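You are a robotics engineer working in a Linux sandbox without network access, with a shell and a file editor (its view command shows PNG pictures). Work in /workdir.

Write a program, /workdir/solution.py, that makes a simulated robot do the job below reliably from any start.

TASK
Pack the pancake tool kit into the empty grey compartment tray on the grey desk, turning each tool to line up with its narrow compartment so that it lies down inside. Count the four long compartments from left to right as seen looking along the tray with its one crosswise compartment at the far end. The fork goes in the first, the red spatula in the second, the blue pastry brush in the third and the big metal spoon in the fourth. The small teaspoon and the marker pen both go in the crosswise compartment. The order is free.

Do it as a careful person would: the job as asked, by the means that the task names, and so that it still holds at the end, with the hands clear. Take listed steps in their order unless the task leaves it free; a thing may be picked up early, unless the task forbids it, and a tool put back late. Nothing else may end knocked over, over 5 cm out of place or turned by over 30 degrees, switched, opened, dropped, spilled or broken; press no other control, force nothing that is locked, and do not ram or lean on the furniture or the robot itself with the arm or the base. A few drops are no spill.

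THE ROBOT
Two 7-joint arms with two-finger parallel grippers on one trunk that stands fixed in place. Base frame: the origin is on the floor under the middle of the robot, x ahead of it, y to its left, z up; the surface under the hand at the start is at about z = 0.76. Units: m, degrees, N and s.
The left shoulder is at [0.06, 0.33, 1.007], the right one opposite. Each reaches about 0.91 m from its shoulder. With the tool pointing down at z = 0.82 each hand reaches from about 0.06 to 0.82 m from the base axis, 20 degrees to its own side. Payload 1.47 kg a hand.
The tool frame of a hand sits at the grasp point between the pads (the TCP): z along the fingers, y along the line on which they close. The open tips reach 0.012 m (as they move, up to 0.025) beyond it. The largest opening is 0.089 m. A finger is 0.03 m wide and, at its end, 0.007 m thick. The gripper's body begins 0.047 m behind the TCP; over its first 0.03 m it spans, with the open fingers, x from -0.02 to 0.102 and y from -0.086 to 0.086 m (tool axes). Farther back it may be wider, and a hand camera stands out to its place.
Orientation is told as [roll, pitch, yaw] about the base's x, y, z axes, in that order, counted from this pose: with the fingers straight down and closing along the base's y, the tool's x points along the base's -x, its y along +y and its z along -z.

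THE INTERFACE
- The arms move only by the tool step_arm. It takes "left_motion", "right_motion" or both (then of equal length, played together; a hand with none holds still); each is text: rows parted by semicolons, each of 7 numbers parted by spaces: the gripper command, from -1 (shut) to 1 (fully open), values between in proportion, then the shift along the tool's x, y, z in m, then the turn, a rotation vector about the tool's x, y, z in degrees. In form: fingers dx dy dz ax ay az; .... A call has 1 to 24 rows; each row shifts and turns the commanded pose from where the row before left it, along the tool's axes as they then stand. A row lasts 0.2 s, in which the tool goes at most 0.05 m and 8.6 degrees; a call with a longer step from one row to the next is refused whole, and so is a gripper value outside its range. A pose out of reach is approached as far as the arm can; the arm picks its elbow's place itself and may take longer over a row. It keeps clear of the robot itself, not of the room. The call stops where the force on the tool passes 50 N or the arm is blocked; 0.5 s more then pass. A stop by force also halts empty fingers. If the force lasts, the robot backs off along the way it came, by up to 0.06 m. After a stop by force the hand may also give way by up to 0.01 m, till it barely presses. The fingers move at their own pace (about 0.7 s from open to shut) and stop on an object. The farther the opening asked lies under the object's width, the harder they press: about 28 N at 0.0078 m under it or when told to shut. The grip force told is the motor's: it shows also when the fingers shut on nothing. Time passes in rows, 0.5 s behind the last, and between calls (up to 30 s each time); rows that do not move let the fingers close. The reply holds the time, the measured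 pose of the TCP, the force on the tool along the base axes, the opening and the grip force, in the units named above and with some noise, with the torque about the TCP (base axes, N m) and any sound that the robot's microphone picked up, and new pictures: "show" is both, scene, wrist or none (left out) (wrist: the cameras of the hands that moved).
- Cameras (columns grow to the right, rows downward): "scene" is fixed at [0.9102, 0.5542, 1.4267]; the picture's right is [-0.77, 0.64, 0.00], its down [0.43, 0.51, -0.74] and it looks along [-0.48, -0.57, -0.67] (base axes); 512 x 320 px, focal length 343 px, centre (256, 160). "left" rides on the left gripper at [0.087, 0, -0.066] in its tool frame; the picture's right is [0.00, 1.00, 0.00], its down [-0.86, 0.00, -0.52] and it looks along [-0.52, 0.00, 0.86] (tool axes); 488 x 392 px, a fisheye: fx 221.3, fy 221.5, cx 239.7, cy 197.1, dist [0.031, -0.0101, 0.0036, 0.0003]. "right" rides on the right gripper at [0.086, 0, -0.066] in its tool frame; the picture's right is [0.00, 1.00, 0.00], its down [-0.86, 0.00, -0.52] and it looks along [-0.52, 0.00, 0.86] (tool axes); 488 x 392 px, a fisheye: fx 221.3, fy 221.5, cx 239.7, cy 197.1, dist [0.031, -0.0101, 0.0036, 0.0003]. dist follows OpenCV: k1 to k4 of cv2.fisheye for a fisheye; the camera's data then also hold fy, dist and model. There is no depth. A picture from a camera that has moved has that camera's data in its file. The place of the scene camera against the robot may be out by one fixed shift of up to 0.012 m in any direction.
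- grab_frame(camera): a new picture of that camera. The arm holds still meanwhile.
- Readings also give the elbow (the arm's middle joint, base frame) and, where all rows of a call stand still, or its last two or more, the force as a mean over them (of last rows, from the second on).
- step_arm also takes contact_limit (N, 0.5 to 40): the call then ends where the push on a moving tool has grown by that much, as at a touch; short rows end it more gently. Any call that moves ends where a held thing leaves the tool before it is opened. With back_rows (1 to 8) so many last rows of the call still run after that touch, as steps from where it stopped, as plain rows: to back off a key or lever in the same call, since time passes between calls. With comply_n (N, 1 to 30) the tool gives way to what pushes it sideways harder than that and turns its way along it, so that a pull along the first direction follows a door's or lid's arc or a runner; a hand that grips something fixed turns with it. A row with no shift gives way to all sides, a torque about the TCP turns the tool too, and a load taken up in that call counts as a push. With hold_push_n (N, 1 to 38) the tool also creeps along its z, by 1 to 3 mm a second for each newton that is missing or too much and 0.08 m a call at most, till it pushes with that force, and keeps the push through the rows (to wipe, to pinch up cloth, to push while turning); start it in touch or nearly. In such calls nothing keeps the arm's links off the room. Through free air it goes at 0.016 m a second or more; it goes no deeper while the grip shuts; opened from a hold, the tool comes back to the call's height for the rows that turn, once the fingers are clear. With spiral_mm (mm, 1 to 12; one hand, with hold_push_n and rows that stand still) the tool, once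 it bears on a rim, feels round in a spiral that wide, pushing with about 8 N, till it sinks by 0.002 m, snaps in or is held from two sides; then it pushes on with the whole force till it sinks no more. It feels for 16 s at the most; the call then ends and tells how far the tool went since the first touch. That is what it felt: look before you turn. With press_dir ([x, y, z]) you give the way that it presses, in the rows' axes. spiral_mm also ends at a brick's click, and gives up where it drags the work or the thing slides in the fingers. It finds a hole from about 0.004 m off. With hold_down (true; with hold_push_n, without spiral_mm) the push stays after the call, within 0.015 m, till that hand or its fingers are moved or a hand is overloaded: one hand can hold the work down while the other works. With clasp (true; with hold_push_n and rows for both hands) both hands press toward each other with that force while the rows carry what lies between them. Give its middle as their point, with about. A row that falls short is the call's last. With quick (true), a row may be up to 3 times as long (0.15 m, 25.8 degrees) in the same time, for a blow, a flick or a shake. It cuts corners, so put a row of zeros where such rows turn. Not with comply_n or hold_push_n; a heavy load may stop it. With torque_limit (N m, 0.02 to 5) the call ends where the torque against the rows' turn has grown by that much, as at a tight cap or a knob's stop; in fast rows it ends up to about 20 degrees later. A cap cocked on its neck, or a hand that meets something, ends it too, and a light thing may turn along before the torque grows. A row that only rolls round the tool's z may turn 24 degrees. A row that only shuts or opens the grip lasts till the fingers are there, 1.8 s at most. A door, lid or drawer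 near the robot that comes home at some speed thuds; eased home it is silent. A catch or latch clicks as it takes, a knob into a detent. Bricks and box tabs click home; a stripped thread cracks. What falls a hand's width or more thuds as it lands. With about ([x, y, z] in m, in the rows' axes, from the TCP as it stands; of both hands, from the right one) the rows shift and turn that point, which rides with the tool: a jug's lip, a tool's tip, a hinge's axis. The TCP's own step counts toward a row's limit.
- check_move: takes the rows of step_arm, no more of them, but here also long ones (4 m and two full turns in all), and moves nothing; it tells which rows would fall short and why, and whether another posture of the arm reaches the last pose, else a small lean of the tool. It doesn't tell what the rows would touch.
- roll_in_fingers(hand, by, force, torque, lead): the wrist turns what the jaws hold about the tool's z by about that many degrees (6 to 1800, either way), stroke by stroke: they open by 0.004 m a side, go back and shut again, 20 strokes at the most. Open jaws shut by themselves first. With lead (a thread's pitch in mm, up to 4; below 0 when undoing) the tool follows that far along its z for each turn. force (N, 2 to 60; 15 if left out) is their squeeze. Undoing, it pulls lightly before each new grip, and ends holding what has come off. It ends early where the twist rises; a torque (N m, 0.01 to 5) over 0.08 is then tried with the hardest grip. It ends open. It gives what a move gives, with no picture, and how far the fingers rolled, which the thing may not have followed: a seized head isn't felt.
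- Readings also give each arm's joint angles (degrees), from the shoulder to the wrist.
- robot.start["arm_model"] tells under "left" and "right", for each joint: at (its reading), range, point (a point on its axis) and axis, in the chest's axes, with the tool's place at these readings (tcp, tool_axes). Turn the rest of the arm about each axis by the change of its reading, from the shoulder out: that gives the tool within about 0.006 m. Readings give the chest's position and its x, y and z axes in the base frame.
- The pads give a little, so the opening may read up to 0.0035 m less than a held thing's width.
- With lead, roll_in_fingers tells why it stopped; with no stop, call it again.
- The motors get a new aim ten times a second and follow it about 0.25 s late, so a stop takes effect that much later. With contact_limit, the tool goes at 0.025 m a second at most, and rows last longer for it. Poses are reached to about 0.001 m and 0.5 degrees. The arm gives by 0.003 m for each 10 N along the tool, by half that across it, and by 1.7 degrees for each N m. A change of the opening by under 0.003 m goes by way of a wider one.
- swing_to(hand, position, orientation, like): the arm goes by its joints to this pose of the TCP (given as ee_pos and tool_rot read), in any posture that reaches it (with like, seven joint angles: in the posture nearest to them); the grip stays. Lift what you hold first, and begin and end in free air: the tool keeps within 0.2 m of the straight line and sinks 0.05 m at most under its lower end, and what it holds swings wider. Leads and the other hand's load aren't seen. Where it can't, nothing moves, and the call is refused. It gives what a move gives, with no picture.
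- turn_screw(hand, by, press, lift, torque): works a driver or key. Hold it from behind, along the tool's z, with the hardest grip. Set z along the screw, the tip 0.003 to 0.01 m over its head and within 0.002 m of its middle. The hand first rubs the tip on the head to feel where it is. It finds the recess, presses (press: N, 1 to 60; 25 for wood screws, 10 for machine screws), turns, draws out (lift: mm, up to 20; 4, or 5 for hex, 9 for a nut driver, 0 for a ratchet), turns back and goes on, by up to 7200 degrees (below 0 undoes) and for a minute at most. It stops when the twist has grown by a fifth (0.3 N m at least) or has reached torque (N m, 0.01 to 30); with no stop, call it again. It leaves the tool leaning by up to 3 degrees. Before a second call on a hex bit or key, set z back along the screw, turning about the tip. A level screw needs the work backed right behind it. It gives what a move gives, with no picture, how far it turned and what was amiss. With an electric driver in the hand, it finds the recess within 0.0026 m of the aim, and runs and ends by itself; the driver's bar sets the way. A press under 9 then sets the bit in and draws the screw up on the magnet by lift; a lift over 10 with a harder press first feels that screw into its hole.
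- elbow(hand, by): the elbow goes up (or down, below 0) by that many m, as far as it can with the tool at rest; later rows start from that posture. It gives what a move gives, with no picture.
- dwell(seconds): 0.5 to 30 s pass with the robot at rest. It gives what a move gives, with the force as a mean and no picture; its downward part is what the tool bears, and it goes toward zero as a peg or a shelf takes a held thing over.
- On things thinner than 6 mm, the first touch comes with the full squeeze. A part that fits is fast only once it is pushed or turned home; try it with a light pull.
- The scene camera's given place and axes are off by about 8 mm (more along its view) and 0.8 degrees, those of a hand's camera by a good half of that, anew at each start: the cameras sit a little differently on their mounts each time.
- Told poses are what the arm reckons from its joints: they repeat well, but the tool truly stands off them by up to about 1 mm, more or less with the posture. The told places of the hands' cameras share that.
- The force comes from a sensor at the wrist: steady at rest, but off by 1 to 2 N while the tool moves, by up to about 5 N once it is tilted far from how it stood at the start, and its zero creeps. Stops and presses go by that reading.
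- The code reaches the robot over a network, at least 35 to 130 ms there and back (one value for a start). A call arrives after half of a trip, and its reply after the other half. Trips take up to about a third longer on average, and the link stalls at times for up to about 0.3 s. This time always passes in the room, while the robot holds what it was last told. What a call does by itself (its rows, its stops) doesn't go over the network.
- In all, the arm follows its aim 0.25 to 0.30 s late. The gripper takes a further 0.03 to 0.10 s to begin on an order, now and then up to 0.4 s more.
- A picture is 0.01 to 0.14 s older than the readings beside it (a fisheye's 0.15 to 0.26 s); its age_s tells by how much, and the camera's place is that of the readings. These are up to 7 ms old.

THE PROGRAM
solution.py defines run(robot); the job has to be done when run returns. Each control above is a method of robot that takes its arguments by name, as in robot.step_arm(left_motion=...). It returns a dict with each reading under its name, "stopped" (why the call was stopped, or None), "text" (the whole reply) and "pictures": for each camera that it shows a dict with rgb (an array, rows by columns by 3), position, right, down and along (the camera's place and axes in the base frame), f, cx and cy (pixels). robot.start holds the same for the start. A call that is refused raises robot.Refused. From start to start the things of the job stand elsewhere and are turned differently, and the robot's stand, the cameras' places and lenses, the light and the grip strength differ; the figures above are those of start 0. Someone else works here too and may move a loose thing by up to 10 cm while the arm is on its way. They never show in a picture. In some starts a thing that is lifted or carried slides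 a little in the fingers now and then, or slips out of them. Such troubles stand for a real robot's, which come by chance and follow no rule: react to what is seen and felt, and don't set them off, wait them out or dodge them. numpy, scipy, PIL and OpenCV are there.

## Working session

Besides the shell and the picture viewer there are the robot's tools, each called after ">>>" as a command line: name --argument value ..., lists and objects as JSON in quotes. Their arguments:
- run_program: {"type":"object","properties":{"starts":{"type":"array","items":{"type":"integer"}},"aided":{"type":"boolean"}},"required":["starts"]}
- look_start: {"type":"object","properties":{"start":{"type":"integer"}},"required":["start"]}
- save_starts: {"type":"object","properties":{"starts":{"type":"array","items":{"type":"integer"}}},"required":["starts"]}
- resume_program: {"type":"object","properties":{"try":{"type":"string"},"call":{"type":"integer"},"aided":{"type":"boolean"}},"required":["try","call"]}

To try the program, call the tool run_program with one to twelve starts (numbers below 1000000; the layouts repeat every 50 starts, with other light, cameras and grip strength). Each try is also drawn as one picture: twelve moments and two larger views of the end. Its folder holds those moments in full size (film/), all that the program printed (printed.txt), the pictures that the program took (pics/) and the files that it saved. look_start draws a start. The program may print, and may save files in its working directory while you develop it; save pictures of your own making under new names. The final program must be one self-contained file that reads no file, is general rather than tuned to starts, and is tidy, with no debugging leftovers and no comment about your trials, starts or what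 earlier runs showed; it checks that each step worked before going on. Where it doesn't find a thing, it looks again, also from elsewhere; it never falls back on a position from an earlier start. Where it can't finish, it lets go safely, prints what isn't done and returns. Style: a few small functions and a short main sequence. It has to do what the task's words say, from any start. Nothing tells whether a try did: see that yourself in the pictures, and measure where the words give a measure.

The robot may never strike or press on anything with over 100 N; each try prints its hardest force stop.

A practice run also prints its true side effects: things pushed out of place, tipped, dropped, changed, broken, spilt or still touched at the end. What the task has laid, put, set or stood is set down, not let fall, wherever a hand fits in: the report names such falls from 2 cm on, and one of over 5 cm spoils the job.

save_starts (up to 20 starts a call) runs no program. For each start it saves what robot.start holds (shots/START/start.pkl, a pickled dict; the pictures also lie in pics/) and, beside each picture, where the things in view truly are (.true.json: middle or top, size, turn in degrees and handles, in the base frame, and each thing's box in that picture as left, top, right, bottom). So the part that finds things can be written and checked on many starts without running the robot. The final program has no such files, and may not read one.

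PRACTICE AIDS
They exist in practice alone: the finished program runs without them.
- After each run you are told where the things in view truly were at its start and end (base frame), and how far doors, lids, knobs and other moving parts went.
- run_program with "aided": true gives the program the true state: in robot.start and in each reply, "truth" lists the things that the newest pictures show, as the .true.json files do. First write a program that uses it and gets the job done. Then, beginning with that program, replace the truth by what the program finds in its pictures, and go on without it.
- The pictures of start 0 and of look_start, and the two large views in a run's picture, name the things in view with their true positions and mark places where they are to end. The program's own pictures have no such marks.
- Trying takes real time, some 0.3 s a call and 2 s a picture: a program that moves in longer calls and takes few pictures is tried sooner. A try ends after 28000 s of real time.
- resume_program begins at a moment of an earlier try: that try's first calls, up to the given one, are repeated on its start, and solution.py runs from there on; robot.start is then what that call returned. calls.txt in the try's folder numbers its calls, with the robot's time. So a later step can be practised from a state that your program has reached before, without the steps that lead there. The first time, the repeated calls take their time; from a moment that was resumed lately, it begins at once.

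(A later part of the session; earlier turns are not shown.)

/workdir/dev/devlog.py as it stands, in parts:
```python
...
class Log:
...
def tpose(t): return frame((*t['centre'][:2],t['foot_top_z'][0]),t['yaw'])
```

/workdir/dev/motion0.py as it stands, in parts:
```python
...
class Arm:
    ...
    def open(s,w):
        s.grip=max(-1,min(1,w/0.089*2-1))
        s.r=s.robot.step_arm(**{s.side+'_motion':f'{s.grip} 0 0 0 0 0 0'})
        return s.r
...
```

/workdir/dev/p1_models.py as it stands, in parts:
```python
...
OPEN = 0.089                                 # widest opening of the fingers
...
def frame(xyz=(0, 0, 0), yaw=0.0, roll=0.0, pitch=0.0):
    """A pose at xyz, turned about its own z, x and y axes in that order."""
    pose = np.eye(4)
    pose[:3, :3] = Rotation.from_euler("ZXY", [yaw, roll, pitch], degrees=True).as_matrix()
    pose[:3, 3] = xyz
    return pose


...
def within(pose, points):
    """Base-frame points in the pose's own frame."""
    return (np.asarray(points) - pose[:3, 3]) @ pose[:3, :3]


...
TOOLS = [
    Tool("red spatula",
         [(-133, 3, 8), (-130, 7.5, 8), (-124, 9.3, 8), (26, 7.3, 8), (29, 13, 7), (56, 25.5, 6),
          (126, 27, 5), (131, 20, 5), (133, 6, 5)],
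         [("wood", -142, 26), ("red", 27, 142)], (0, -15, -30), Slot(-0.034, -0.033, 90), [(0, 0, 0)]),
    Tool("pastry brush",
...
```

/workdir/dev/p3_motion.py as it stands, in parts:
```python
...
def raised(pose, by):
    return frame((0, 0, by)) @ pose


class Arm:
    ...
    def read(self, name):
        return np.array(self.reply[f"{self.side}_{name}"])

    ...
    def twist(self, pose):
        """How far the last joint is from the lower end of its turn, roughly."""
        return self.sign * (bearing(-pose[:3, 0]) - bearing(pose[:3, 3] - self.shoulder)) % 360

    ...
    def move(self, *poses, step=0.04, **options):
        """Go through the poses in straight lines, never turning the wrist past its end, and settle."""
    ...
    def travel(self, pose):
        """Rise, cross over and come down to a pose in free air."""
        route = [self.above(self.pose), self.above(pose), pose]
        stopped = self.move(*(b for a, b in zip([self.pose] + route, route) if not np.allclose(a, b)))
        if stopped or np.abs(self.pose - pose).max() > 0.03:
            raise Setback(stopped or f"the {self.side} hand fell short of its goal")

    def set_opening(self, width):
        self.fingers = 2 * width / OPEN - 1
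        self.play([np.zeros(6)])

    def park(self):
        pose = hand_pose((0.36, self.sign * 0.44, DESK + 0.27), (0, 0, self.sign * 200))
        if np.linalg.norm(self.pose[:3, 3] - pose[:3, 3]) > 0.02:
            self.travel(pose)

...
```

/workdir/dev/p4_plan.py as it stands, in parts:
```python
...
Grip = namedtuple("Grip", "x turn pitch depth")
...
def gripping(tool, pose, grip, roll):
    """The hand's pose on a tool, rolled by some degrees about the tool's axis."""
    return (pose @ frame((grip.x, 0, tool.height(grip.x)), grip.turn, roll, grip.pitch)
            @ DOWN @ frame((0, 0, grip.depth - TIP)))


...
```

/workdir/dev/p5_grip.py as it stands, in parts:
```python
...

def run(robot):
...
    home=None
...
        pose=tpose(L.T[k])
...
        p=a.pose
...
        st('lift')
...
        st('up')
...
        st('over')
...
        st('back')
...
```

View /tmp/m0.png

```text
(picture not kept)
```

```bash
cd /workdir; python - <<'E'
s=open('dev/p5_job0.py').read()
head=s[:s.index('SURVEY=')]
open('dev/devlog.py','w').write(head)
open('dev/p5_grip.py','w').write(head+'''
def run(robot):
    L=Log(robot); a=Arm(L,'right'); Arm(L,'left').park()
    tool=TOOLS[3];k='spoon';L.held=k
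    def st(tag):
        t=L.T[k]; print(f'  {tag} t={a.reply["time_s"]}',(within(a.pose,t['centre'])*1000).round(1),'tilt',t['tilt'],'w',a.read('width'),a.read('grip_force'))
    home=None
    for x,depth,w in [(.005,.011,0),(-.026,.007,0),(.005,.011,.004),(.012,.0125,0),(-.01,.009,0),(-.026,.007,.005),(.005,.011,0),(-.045,.005,0),(-.01,.009,.003),(.005,.006,0)]:
        print('TRY',x,depth,w)
        pose=tpose(L.T[k])
        pick=min((gripping(tool,pose,Grip(x,t,0,depth),0) for t in (0,180)),key=lambda p:abs(a.twist(p)-180))
        if home is None: home=pick
        a.fingers=2*.026/OPEN-1
        a.travel(raised(pick,.03)); a.move(pick,step=.005,contact_limit=3); a.set_opening(w); st('grip')
        p=a.pose
        if a.move(raised(p,.02),step=.01): continue
        st('lift')
        if a.move(raised(p,.08)): continue
        st('up')
        if a.move(frame((0,.1,.08))@p@frame(yaw=20)): continue
        st('over')
        if a.move(raised(home,.08)): continue
        st('back')
        if a.move(frame((*(home[:2,3]-p[:2,3]),.004))@p,step=.02): continue
        st('down'); a.set_opening(.025)
''')
E
cat dev/p1_models.py dev/p2_vision.py dev/p3_motion.py dev/p4_plan.py dev/p5_grip.py > solution.py
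```

```text
(no output)
```

>>> run_program --starts '[4,17,37,45]' --aided true

```text
start 4: the program ran to its end; ended at 151 s after 90 calls; force stops 0; side effects: none; picture: runs/007_start4/film.png
truly, at the start (base frame, m): fork middle [0.337, -0.155, 0.771], turned -79.0 degrees; cutlery top [0.478, -0.033, 0.764], turned 0.0 degrees; silicone spatula middle [0.474, 0.301, 0.766], turned 3.0 degrees; cutlery top [0.546, -0.033, 0.764], turned 0.0 degrees; pastry brush middle [0.45, 0.21, 0.766], turned 0.0 degrees; cutlery top [0.614, -0.033, 0.764], turned 0.0 degrees; spoon middle [0.706, -0.236, 0.769], turned 12.0 degrees; cutlery top [0.682, -0.033, 0.764], turned 0.0 degrees; teaspoon middle [0.412, -0.279, 0.767], turned 84.0 degrees; cutlery top [0.58, 0.138, 0.764], turned 0.0 degrees; marker pen middle [0.787, 0.114, 0.769], turned -83.0 degrees; cutlery tray middle [0.58, 0.0, 0.785], turned 0.0 degrees
truly, at the end (base frame, m): fork middle [0.337, -0.155, 0.771], turned -79.0 degrees; cutlery top [0.478, -0.033, 0.764], turned 0.0 degrees; silicone spatula middle [0.474, 0.301, 0.766], turned 3.0 degrees; cutlery top [0.546, -0.033, 0.764], turned 0.0 degrees; pastry brush middle [0.45, 0.21, 0.766], turned 0.0 degrees; cutlery top [0.614, -0.033, 0.764], turned 0.0 degrees; spoon middle [0.706, -0.236, 0.769], turned 12.0 degrees; cutlery top [0.682, -0.033, 0.764], turned 0.0 degrees; teaspoon middle [0.412, -0.279, 0.767], turned 84.0 degrees; cutlery top [0.58, 0.138, 0.764], turned 0.0 degrees; marker pen middle [0.787, 0.114, 0.769], turned -83.0 degrees; cutlery tray middle [0.58, 0.0, 0.785], turned 0.0 degrees; bottle cap middle [0.748, 0.615, 1.075], turned 20.0 degrees; water bottle middle [0.748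, 0.615, 0.92], turned 20.0 degrees
 [-5.4 -0.  16.9] tilt 3 w 0.0076 7.7
  over t=50.4 [-5.2 -0.1 17. ] tilt 3 w 0.0076 7.9
  back t=52.0 [-4.9  0.2 16.6] tilt 3 w 0.0076 8.4
  down t=53.8 [-5.6  0.3 16.5] tilt 3 w 0.0076 8.0
TRY 0.012 0.0125 0
  grip t=60.2 [-11.7  -0.3  16.2] tilt 4 w 0.0067 27.9
  lift t=61.8 [-11.8  -0.4  16.2] tilt 4 w 0.0067 27.5
  up t=63.2 [-11.3  -0.3  16.3] tilt 4 w 0.0067 28.2
  over t=64.9 [-12.3  -0.1  16.1] tilt 4 w 0.0067 27.8
  back t=66.5 [-11.5   0.1  16.6] tilt 4 w 0.0067 27.3
  down t=68.3 [-12.1  -0.   16.8] tilt 4 w 0.0067 27.6
TRY -0.01 0.009 0
  grip t=75.0 [10.5 -0.1 16.2] tilt 4 w 0.0087 27.8
  lift t=76.6 [10.5 -0.2 16.2] tilt 4 w 0.0087 27.8
  up t=78.0 [-10.3   0.4  96. ] tilt 4 w 0.0 22.9
   STOP 78.7  stopped in row 1 (right hand): the held thing left the tool; the commanded pose is now the measured one
TRY -0.026 0.007 0.005
  grip t=83.6 [25.2 -0.2 16.2] tilt 4 w 0.0104 17.2
  lift t=85.2 [25.8 -0.3 16.9] tilt 4 w 0.0104 16.9
  up t=86.6 [25.9  0.  16.8] tilt 4 w 0.0104 17.5
  over t=88.2 [25.3  0.4 16.6] tilt 4 w 0.0104 16.8
  back t=89.8 [25.5  0.3 16.5] tilt 4 w 0.0104 17.1
  down t=91.6 [25.6 -0.3 16.6] tilt 4 w 0.0104 17.0
TRY 0.005 0.011 0
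  grip t=97.9 [-5.2 -0.7 17.3] tilt 4 w 0.0076 27.5
  lift t=99.5 [-5.2  0.5 17.5] tilt 4 w 0.0076 28.0
  up t=100.9 [-5.7  0.3 17.4] tilt 4 w 0.0076 27.7
  over t=102.6 [-5.3  0.2 17. ] tilt 4 w 0.0076 28.2
  back t=104.2 [-5.5  0.3 17.3] tilt 4 w 0.0076 28.0
  down t=106.0 [-4.7 -0.5 16.9] tilt 4 w 0.0076 27.8
TRY -0.045 0.005 0
  grip t=112.7 [45.6 -0.5 16.9] tilt 1 w 0.0115 27.8
  lift t=114.3 [45.7 -0.  16.8] tilt 1 w 0.0115 28.1
  up t=115.7 [45.7  0.1 16.8] tilt 1 w 0.0115 27.8
  over t=117.3 [45.1 -0.3 16.7] tilt 1 w 0.0115 27.7
  back t=118.8 [45.3 -0.5 17.2] tilt 1 w 0.0115 27.4
  down t=120.6 [45.2 -0.1 16.8] tilt 1 w 0.0115 27.5
TRY -0.01 0.009 0.003
  grip t=127.2 [ 9.4 -0.3 17.8] tilt 0 w 0.0087 21.8
  lift t=128.7 [ 9.5  0.5 18.1] tilt 0 w 0.0087 21.7
  up t=130.1 [ 9.7 -0.  17.8] tilt 0 w 0.0087 21.9
  over t=131.7 [ 9.5  0.4 18.2] tilt 0 w 0.0087 21.1
  back t=133.4 [10.1 -0.1 18.5] tilt 0 w 0.0087 21.3
  down t=135.2 [ 9.9 -0.  18.1] tilt 0 w 0.0087 21.5
TRY 0.005 0.006 0
  grip t=141.7 [-4.6  0.  22.3] tilt 0 w 0.0076 27.7
  lift t=143.3 [-4.2  0.4 22.4] tilt 0 w 0.0076 27.4
  up t=144.7 [-4.2  0.6 22.1] tilt 0 w 0.0076 27.8
  over t=146.2 [-4.2  0.1 22.6] tilt 0 w 0.0076 28.1
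  back t=147.8 [-4.1 -0.1 22.1] tilt 0 w 0.0076 28.3
  down t=149.6 [-4.9 -0.2 22.8] tilt 0 w 0.0076 28.2

start 17: the program ran to its end; ended at 158 s after 93 calls; force stops 0; side effects: none; picture: runs/007_start17/film.png
truly, at the start (base frame, m): fork middle [0.4, -0.21, 0.771], turned 0.0 degrees; cutlery top [0.636, -0.095, 0.764], turned 99.0 degrees; silicone spatula middle [0.366, 0.309, 0.766], turned -165.0 degrees; cutlery top [0.626, -0.028, 0.764], turned 99.0 degrees; pastry brush middle [0.4, 0.21, 0.766], turned 0.0 degrees; cutlery top [0.615, 0.04, 0.764], turned 99.0 degrees; spoon middle [0.661, -0.267, 0.769], turned 30.0 degrees; cutlery top [0.605, 0.107, 0.764], turned 99.0 degrees; teaspoon middle [0.381, -0.3, 0.767], turned 51.0 degrees; cutlery top [0.452, -0.02, 0.764], turned 99.0 degrees; marker pen middle [0.588, 0.237, 0.769], turned 10.0 degrees; cutlery tray middle [0.588, 0.001, 0.785], turned 99.0 degrees
truly, at the end (base frame, m): fork middle [0.4, -0.21, 0.771], turned 0.0 degrees; cutlery top [0.636, -0.095, 0.764], turned 99.0 degrees; silicone spatula middle [0.366, 0.309, 0.766], turned -165.0 degrees; cutlery top [0.626, -0.028, 0.764], turned 99.0 degrees; pastry brush middle [0.4, 0.21, 0.766], turned 0.0 degrees; cutlery top [0.615, 0.04, 0.764], turned 99.0 degrees; spoon middle [0.66, -0.268, 0.769], turned 30.0 degrees; cutlery top [0.605, 0.107, 0.764], turned 99.0 degrees; teaspoon middle [0.381, -0.3, 0.767], turned 51.0 degrees; cutlery top [0.452, -0.02, 0.764], turned 99.0 degrees; marker pen middle [0.588, 0.237, 0.769], turned 10.0 degrees; cutlery tray middle [0.588, 0.001, 0.785], turned 99.0 degrees; bottle cap middle [0.698, 0.615, 1.075], turned 20.0 degrees; water bottle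 middle [0.698, 0.615, 0.92], turned 20.0 degrees
over t=50.4 [-4.6  0.5 17.6] tilt 0 w 0.0076 8.7
  back t=52.0 [-4.7  0.6 17.8] tilt 0 w 0.0076 8.4
  down t=53.7 [-5.  -0.4 18.2] tilt 0 w 0.0076 8.2
TRY 0.012 0.0125 0
  grip t=60.3 [-12.2  -0.1  16.9] tilt 3 w 0.0068 27.4
  lift t=61.9 [-12.1  -0.3  16.3] tilt 3 w 0.0068 27.0
  up t=63.2 [-12.1   0.7  16.9] tilt 3 w 0.0068 27.1
  over t=64.8 [-12.7  -0.4  17.4] tilt 3 w 0.0068 27.5
  back t=66.4 [-12.    0.2  16.6] tilt 2 w 0.0068 27.9
  down t=68.2 [-11.8  -0.   16.8] tilt 3 w 0.0068 27.2
TRY -0.01 0.009 0
  grip t=74.5 [10.  -0.7 16.3] tilt 4 w 0.0087 28.0
  lift t=76.1 [10.6 -0.  16.2] tilt 4 w 0.0087 28.0
  up t=77.5 [ 9.8  0.3 16.5] tilt 4 w 0.0087 27.4
  over t=79.1 [10.   0.1 15.9] tilt 4 w 0.0087 27.7
  back t=80.7 [10.4  0.3 16.5] tilt 4 w 0.0087 27.8
  down t=82.5 [10.1  0.4 16.3] tilt 4 w 0.0087 27.6
TRY -0.026 0.007 0.005
  grip t=89.4 [26.5  0.1 16.3] tilt 4 w 0.0104 12.5
  lift t=91.0 [26.4  0.2 16.4] tilt 4 w 0.0104 12.2
  up t=92.4 [27.   0.2 16.9] tilt 3 w 0.0104 12.1
  over t=94.0 [26.1  0.2 16.8] tilt 4 w 0.0104 12.1
  back t=95.6 [26.5 -0.4 17.4] tilt 4 w 0.0104 12.8
  down t=97.4 [26.7  0.3 16.9] tilt 4 w 0.0104 12.6
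TRY 0.005 0.011 0
  grip t=104.1 [-5.2  0.5 16.8] tilt 4 w 0.0076 28.2
  lift t=105.7 [-5.2  0.3 16.7] tilt 4 w 0.0076 28.1
  up t=107.1 [-5.9 -0.3 17.2] tilt 4 w 0.0076 28.0
  over t=108.7 [-5.1  0.  16.8] tilt 4 w 0.0076 28.3
  back t=110.2 [-5.5 -0.4 16.5] tilt 4 w 0.0076 27.3
  down t=112.0 [-5.1 -0.2 16.5] tilt 4 w 0.0076 27.6
TRY -0.045 0.005 0
  grip t=119.0 [45.3 -0.2 16.8] tilt 4 w 0.0116 27.6
  lift t=120.6 [45.3  0.1 16.5] tilt 4 w 0.0116 28.3
  up t=122.0 [45.6 -0.6 17. ] tilt 4 w 0.0116 28.0
  over t=123.6 [45.9  0.1 16.5] tilt 4 w 0.0116 27.7
  back t=125.2 [45.3  0.  17.3] tilt 4 w 0.0116 28.2
  down t=126.9 [45.8  0.5 17.3] tilt 4 w 0.0116 28.1
TRY -0.01 0.009 0.003
  grip t=134.0 [10.1 -0.4 17.7] tilt 0 w 0.0087 21.3
  lift t=135.6 [10.6 -0.1 17.6] tilt 0 w 0.0087 21.2
  up t=137.0 [10.3  0.8 17.3] tilt 0 w 0.0087 21.5
  over t=138.6 [10.2 -0.4 17.9] tilt 0 w 0.0087 21.6
  back t=140.4 [10.5  0.1 17.9] tilt 0 w 0.0087 21.3
  down t=142.1 [ 9.9 -0.2 18.1] tilt 0 w 0.0087 21.6
TRY 0.005 0.006 0
  grip t=148.9 [-5.5 -0.1 22.4] tilt 1 w 0.0076 27.9
  lift t=150.4 [-5.5  0.3 22.3] tilt 1 w 0.0076 28.0
  up t=151.8 [-5.2  0.5 22.1] tilt 1 w 0.0076 27.6
  over t=153.4 [-5.2  0.2 22.7] tilt 1 w 0.0076 27.8
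  back t=155.0 [-5.8 -0.1 22.7] tilt 1 w 0.0076 27.8
  down t=156.8 [-5.5  0.1 22.3] tilt 1 w 0.0076 28.1

start 37: the program ran to its end; ended at 163 s after 93 calls; force stops 0; side effects: none; picture: runs/007_start37/film.png
truly, at the start (base frame, m): fork middle [0.292, -0.28, 0.771], turned -86.0 degrees; cutlery top [0.539, 0.09, 0.764], turned -86.0 degrees; silicone spatula middle [0.45, 0.3, 0.766], turned 0.0 degrees; cutlery top [0.543, 0.022, 0.764], turned -86.0 degrees; pastry brush middle [0.336, 0.227, 0.766], turned 7.0 degrees; cutlery top [0.547, -0.046, 0.764], turned -86.0 degrees; spoon middle [0.657, -0.235, 0.769], turned -170.0 degrees; cutlery top [0.551, -0.114, 0.764], turned -86.0 degrees; teaspoon middle [0.326, -0.092, 0.767], turned -62.0 degrees; cutlery top [0.716, -0.002, 0.764], turned -86.0 degrees; marker pen middle [0.714, 0.183, 0.769], turned 0.0 degrees; cutlery tray middle [0.578, -0.01, 0.785], turned -86.0 degrees
truly, at the end (base frame, m): fork middle [0.292, -0.28, 0.771], turned -86.0 degrees; cutlery top [0.539, 0.09, 0.764], turned -86.0 degrees; silicone spatula middle [0.45, 0.3, 0.766], turned 0.0 degrees; cutlery top [0.543, 0.022, 0.764], turned -86.0 degrees; pastry brush middle [0.336, 0.227, 0.766], turned 7.0 degrees; cutlery top [0.547, -0.046, 0.764], turned -86.0 degrees; spoon middle [0.657, -0.235, 0.769], turned -170.0 degrees; cutlery top [0.551, -0.114, 0.764], turned -86.0 degrees; teaspoon middle [0.326, -0.092, 0.767], turned -62.0 degrees; cutlery top [0.716, -0.002, 0.764], turned -86.0 degrees; marker pen middle [0.714, 0.183, 0.769], turned 0.0 degrees; cutlery tray middle [0.578, -0.01, 0.785], turned -86.0 degrees; bottle cap middle [0.698, 0.615, 1.075], turned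 20.0 degrees; water bottle middle [0.698, 0.615, 0.92], turned 20.0 degrees
 t=53.0 [ 6.1  0.2 17.3] tilt 0 w 0.0076 8.8
  down t=54.8 [ 6.1 -0.2 17.3] tilt 0 w 0.0076 8.8
TRY 0.012 0.0125 0
  grip t=61.9 [13.5 -0.4 17. ] tilt 3 w 0.0069 27.2
  lift t=63.6 [13.  -0.3 17.7] tilt 3 w 0.0069 27.6
  up t=65.0 [12.9 -0.4 17.4] tilt 3 w 0.0069 27.9
  over t=66.7 [13.1 -0.2 17.2] tilt 3 w 0.0069 27.1
  back t=68.3 [12.9 -0.3 16.7] tilt 3 w 0.0069 27.5
  down t=70.1 [12.3  0.2 16.9] tilt 3 w 0.0069 27.5
TRY -0.01 0.009 0
  grip t=77.3 [-10.4   0.4  17.7] tilt 0 w 0.0088 28.1
  lift t=78.9 [-10.7  -0.5  18.3] tilt 0 w 0.0088 27.5
  up t=80.4 [-10.7   0.1  17.6] tilt 0 w 0.0088 28.6
  over t=82.0 [-10.7   0.   18.5] tilt 0 w 0.0088 28.0
  back t=83.7 [-10.    0.4  17.9] tilt 0 w 0.0088 28.1
  down t=85.5 [-10.3  -0.1  17.8] tilt 0 w 0.0088 27.9
TRY -0.026 0.007 0.005
  grip t=92.9 [-26.3  -0.1  17. ] tilt 3 w 0.0104 17.2
  lift t=94.5 [-26.1   0.6  17. ] tilt 3 w 0.0104 17.6
  up t=96.0 [-26.3   0.6  16.9] tilt 3 w 0.0104 18.2
  over t=97.6 [-25.7   0.3  17.6] tilt 3 w 0.0104 17.0
  back t=99.2 [-26.1  -0.2  16.7] tilt 3 w 0.0104 16.9
  down t=101.1 [-25.8   0.7  16.9] tilt 3 w 0.0104 16.8
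TRY 0.005 0.011 0
  grip t=108.0 [ 5.4  0.3 16.9] tilt 2 w 0.0076 27.7
  lift t=109.6 [ 5.7  0.2 17.5] tilt 2 w 0.0076 27.8
  up t=111.0 [ 5.   0.2 17.2] tilt 2 w 0.0076 27.5
  over t=112.7 [ 5.9  0.5 17.4] tilt 2 w 0.0076 27.8
  back t=114.5 [ 5.1  0.  17.2] tilt 2 w 0.0076 27.4
  down t=116.3 [ 4.8 -0.2 17.7] tilt 1 w 0.0076 28.0
TRY -0.045 0.005 0
  grip t=123.1 [-45.3  -0.3  17.3] tilt 2 w 0.0116 27.8
  lift t=124.7 [-45.8  -0.4  17.3] tilt 2 w 0.0116 27.6
  up t=126.2 [-45.2   0.3  17. ] tilt 2 w 0.0116 28.0
  over t=127.8 [-45.    0.2  17.9] tilt 2 w 0.0116 28.1
  back t=129.5 [-45.8   0.   17.6] tilt 2 w 0.0116 27.8
  down t=131.3 [-45.8   0.5  17.1] tilt 2 w 0.0116 27.7
TRY -0.01 0.009 0.003
  grip t=138.6 [-10.2  -0.4  17.4] tilt 0 w 0.0088 21.4
  lift t=140.3 [-10.6   0.4  17.5] tilt 0 w 0.0088 22.0
  up t=141.7 [-10.3  -0.5  18. ] tilt 0 w 0.0088 21.2
  over t=143.3 [-10.2  -0.3  17.5] tilt 0 w 0.0088 21.4
  back t=145.0 [-10.6   0.3  17.9] tilt 0 w 0.0088 21.3
  down t=146.8 [-10.6  -0.4  18. ] tilt 0 w 0.0088 21.3
TRY 0.005 0.006 0
  grip t=153.4 [ 4.3  0.8 22.8] tilt 0 w 0.0076 27.7
  lift t=155.0 [ 3.7 -0.  23.4] tilt 0 w 0.0076 28.3
  up t=156.4 [ 4.4  0.2 23.4] tilt 0 w 0.0076 27.5
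  over t=158.1 [ 4.5  0.1 23.4] tilt 0 w 0.0076 27.8
  back t=159.7 [ 4.3  0.4 23. ] tilt 0 w 0.0076 27.1
  down t=161.6 [ 3.5 -0.2 23.3] tilt 0 w 0.0076 27.7

start 45: the program ran to its end; ended at 152 s after 89 calls; force stops 0; side effects: none; picture: runs/007_start45/film.png
truly, at the start (base frame, m): fork middle [0.35, -0.21, 0.771], turned 0.0 degrees; cutlery top [0.378, -0.033, 0.764], turned 0.0 degrees; silicone spatula middle [0.421, 0.298, 0.766], turned 9.0 degrees; cutlery top [0.446, -0.033, 0.764], turned 0.0 degrees; pastry brush middle [0.35, 0.21, 0.766], turned 0.0 degrees; cutlery top [0.514, -0.033, 0.764], turned 0.0 degrees; spoon middle [0.649, -0.279, 0.769], turned 155.0 degrees; cutlery top [0.582, -0.033, 0.764], turned 0.0 degrees; teaspoon middle [0.316, -0.263, 0.767], turned -11.0 degrees; cutlery top [0.48, 0.138, 0.764], turned 0.0 degrees; marker pen middle [0.543, 0.216, 0.769], turned -174.0 degrees; cutlery tray middle [0.48, 0.0, 0.785], turned 0.0 degrees
truly, at the end (base frame, m): fork middle [0.35, -0.21, 0.771], turned 0.0 degrees; cutlery top [0.378, -0.033, 0.764], turned 0.0 degrees; silicone spatula middle [0.421, 0.298, 0.766], turned 9.0 degrees; cutlery top [0.446, -0.033, 0.764], turned 0.0 degrees; pastry brush middle [0.35, 0.21, 0.766], turned 0.0 degrees; cutlery top [0.514, -0.033, 0.764], turned 0.0 degrees; spoon middle [0.649, -0.28, 0.769], turned 155.0 degrees; cutlery top [0.582, -0.033, 0.764], turned 0.0 degrees; teaspoon middle [0.316, -0.263, 0.767], turned -11.0 degrees; cutlery top [0.48, 0.138, 0.764], turned 0.0 degrees; marker pen middle [0.543, 0.216, 0.769], turned -174.0 degrees; cutlery tray middle [0.48, 0.0, 0.785], turned 0.0 degrees; bottle cap middle [0.648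, 0.615, 1.075], turned 20.0 degrees; water bottle middle [0.648, 0.615, 0.92], turned 20.0 degrees
up t=50.2 [ 5.2  0.6 17.9] tilt 1 w 0.0076 18.1
  over t=51.8 [ 5.3  0.4 17.9] tilt 1 w 0.0076 18.2
  back t=53.4 [ 5.3  0.3 17.8] tilt 1 w 0.0076 18.2
  down t=55.2 [ 5.4  0.4 17.4] tilt 1 w 0.0076 18.1
TRY 0.012 0.0125 0
  grip t=61.9 [12.9 -0.1 16.7] tilt 2 w 0.0068 21.5
  lift t=63.4 [12.4 -0.  16.9] tilt 2 w 0.0068 21.8
   STOP 65.3  stopped in row 4 (right hand): the held thing left the tool; the commanded pose is now the measured one
TRY -0.01 0.009 0
  grip t=70.4 [-10.2  -0.4  16.3] tilt 2 w 0.0088 21.7
  lift t=72.0 [-10.2   0.8  16.4] tilt 2 w 0.0088 22.0
  up t=73.3 [-10.   -0.1  17. ] tilt 2 w 0.0088 21.7
  over t=74.9 [-10.    0.6  17.7] tilt 4 w 0.0088 22.5
  back t=76.5 [-10.1   0.1  17.9] tilt 4 w 0.0088 21.7
  down t=78.2 [-10.2   0.6  17.4] tilt 4 w 0.0088 22.0
TRY -0.026 0.007 0.005
  grip t=84.8 [-26.2  -0.3  16. ] tilt 3 w 0.0104 13.7
  lift t=86.4 [-26.2   0.6  16.2] tilt 3 w 0.0104 13.2
  up t=87.7 [-26.5   0.3  19.4] tilt 6 w 0.0104 13.7
  over t=89.3 [-26.5   0.6  19.6] tilt 6 w 0.0104 13.6
  back t=90.9 [-26.4  -0.3  19.4] tilt 6 w 0.0104 13.6
  down t=92.7 [-26.8   1.   18. ] tilt 4 w 0.0104 13.3
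TRY 0.005 0.011 0
  grip t=99.0 [ 5.   0.5 16.1] tilt 3 w 0.0076 22.1
  lift t=100.6 [ 4.3  0.3 16. ] tilt 3 w 0.0076 22.1
  up t=101.9 [ 4.2  0.2 16.3] tilt 3 w 0.0076 22.0
  over t=103.5 [ 4.3  0.3 16.6] tilt 4 w 0.0076 21.5
  back t=105.1 [ 4.7  0.2 16. ] tilt 3 w 0.0076 22.1
  down t=106.8 [ 4.8  0.3 16.7] tilt 4 w 0.0076 21.7
TRY -0.045 0.005 0
  grip t=113.5 [-45.    0.4  16.4] tilt 3 w 0.0116 21.5
  lift t=115.0 [-44.4   1.   16.8] tilt 3 w 0.0116 21.8
  up t=116.4 [-44.8   0.5  16.4] tilt 3 w 0.0116 22.0
  over t=118.0 [-45.2   0.8  16.2] tilt 3 w 0.0116 22.0
  back t=119.6 [-45.7   0.7  16.7] tilt 3 w 0.0116 22.1
  down t=121.3 [-45.1   1.3  16.7] tilt 3 w 0.0116 21.9
TRY -0.01 0.009 0.003
  grip t=127.8 [-9.3  0.  16.6] tilt 3 w 0.0088 16.6
  lift t=129.4 [-9.4 -0.  16.3] tilt 3 w 0.0088 16.3
  up t=130.8 [-9.2 -0.4 16.9] tilt 3 w 0.0088 16.6
  over t=132.4 [-9.2  0.2 16.5] tilt 3 w 0.0088 15.6
  back t=133.9 [-9.7  0.  16.3] tilt 3 w 0.0088 16.0
  down t=135.7 [-8.9  0.6 17. ] tilt 3 w 0.0088 15.0
TRY 0.005 0.006 0
  grip t=142.4 [ 4.7  0.9 21.6] tilt 4 w 0.0076 21.5
  lift t=144.0 [ 4.9  1.  21.9] tilt 4 w 0.0076 21.4
  up t=145.3 [ 4.6  0.7 22. ] tilt 4 w 0.0076 22.3
  over t=146.9 [ 4.5  0.7 21.8] tilt 4 w 0.0076 22.7
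  back t=148.5 [ 4.5  0.8 22.1] tilt 4 w 0.0076 21.9
  down t=150.3 [ 4.8  0.4 22. ] tilt 4 w 0.0076 21.9
```

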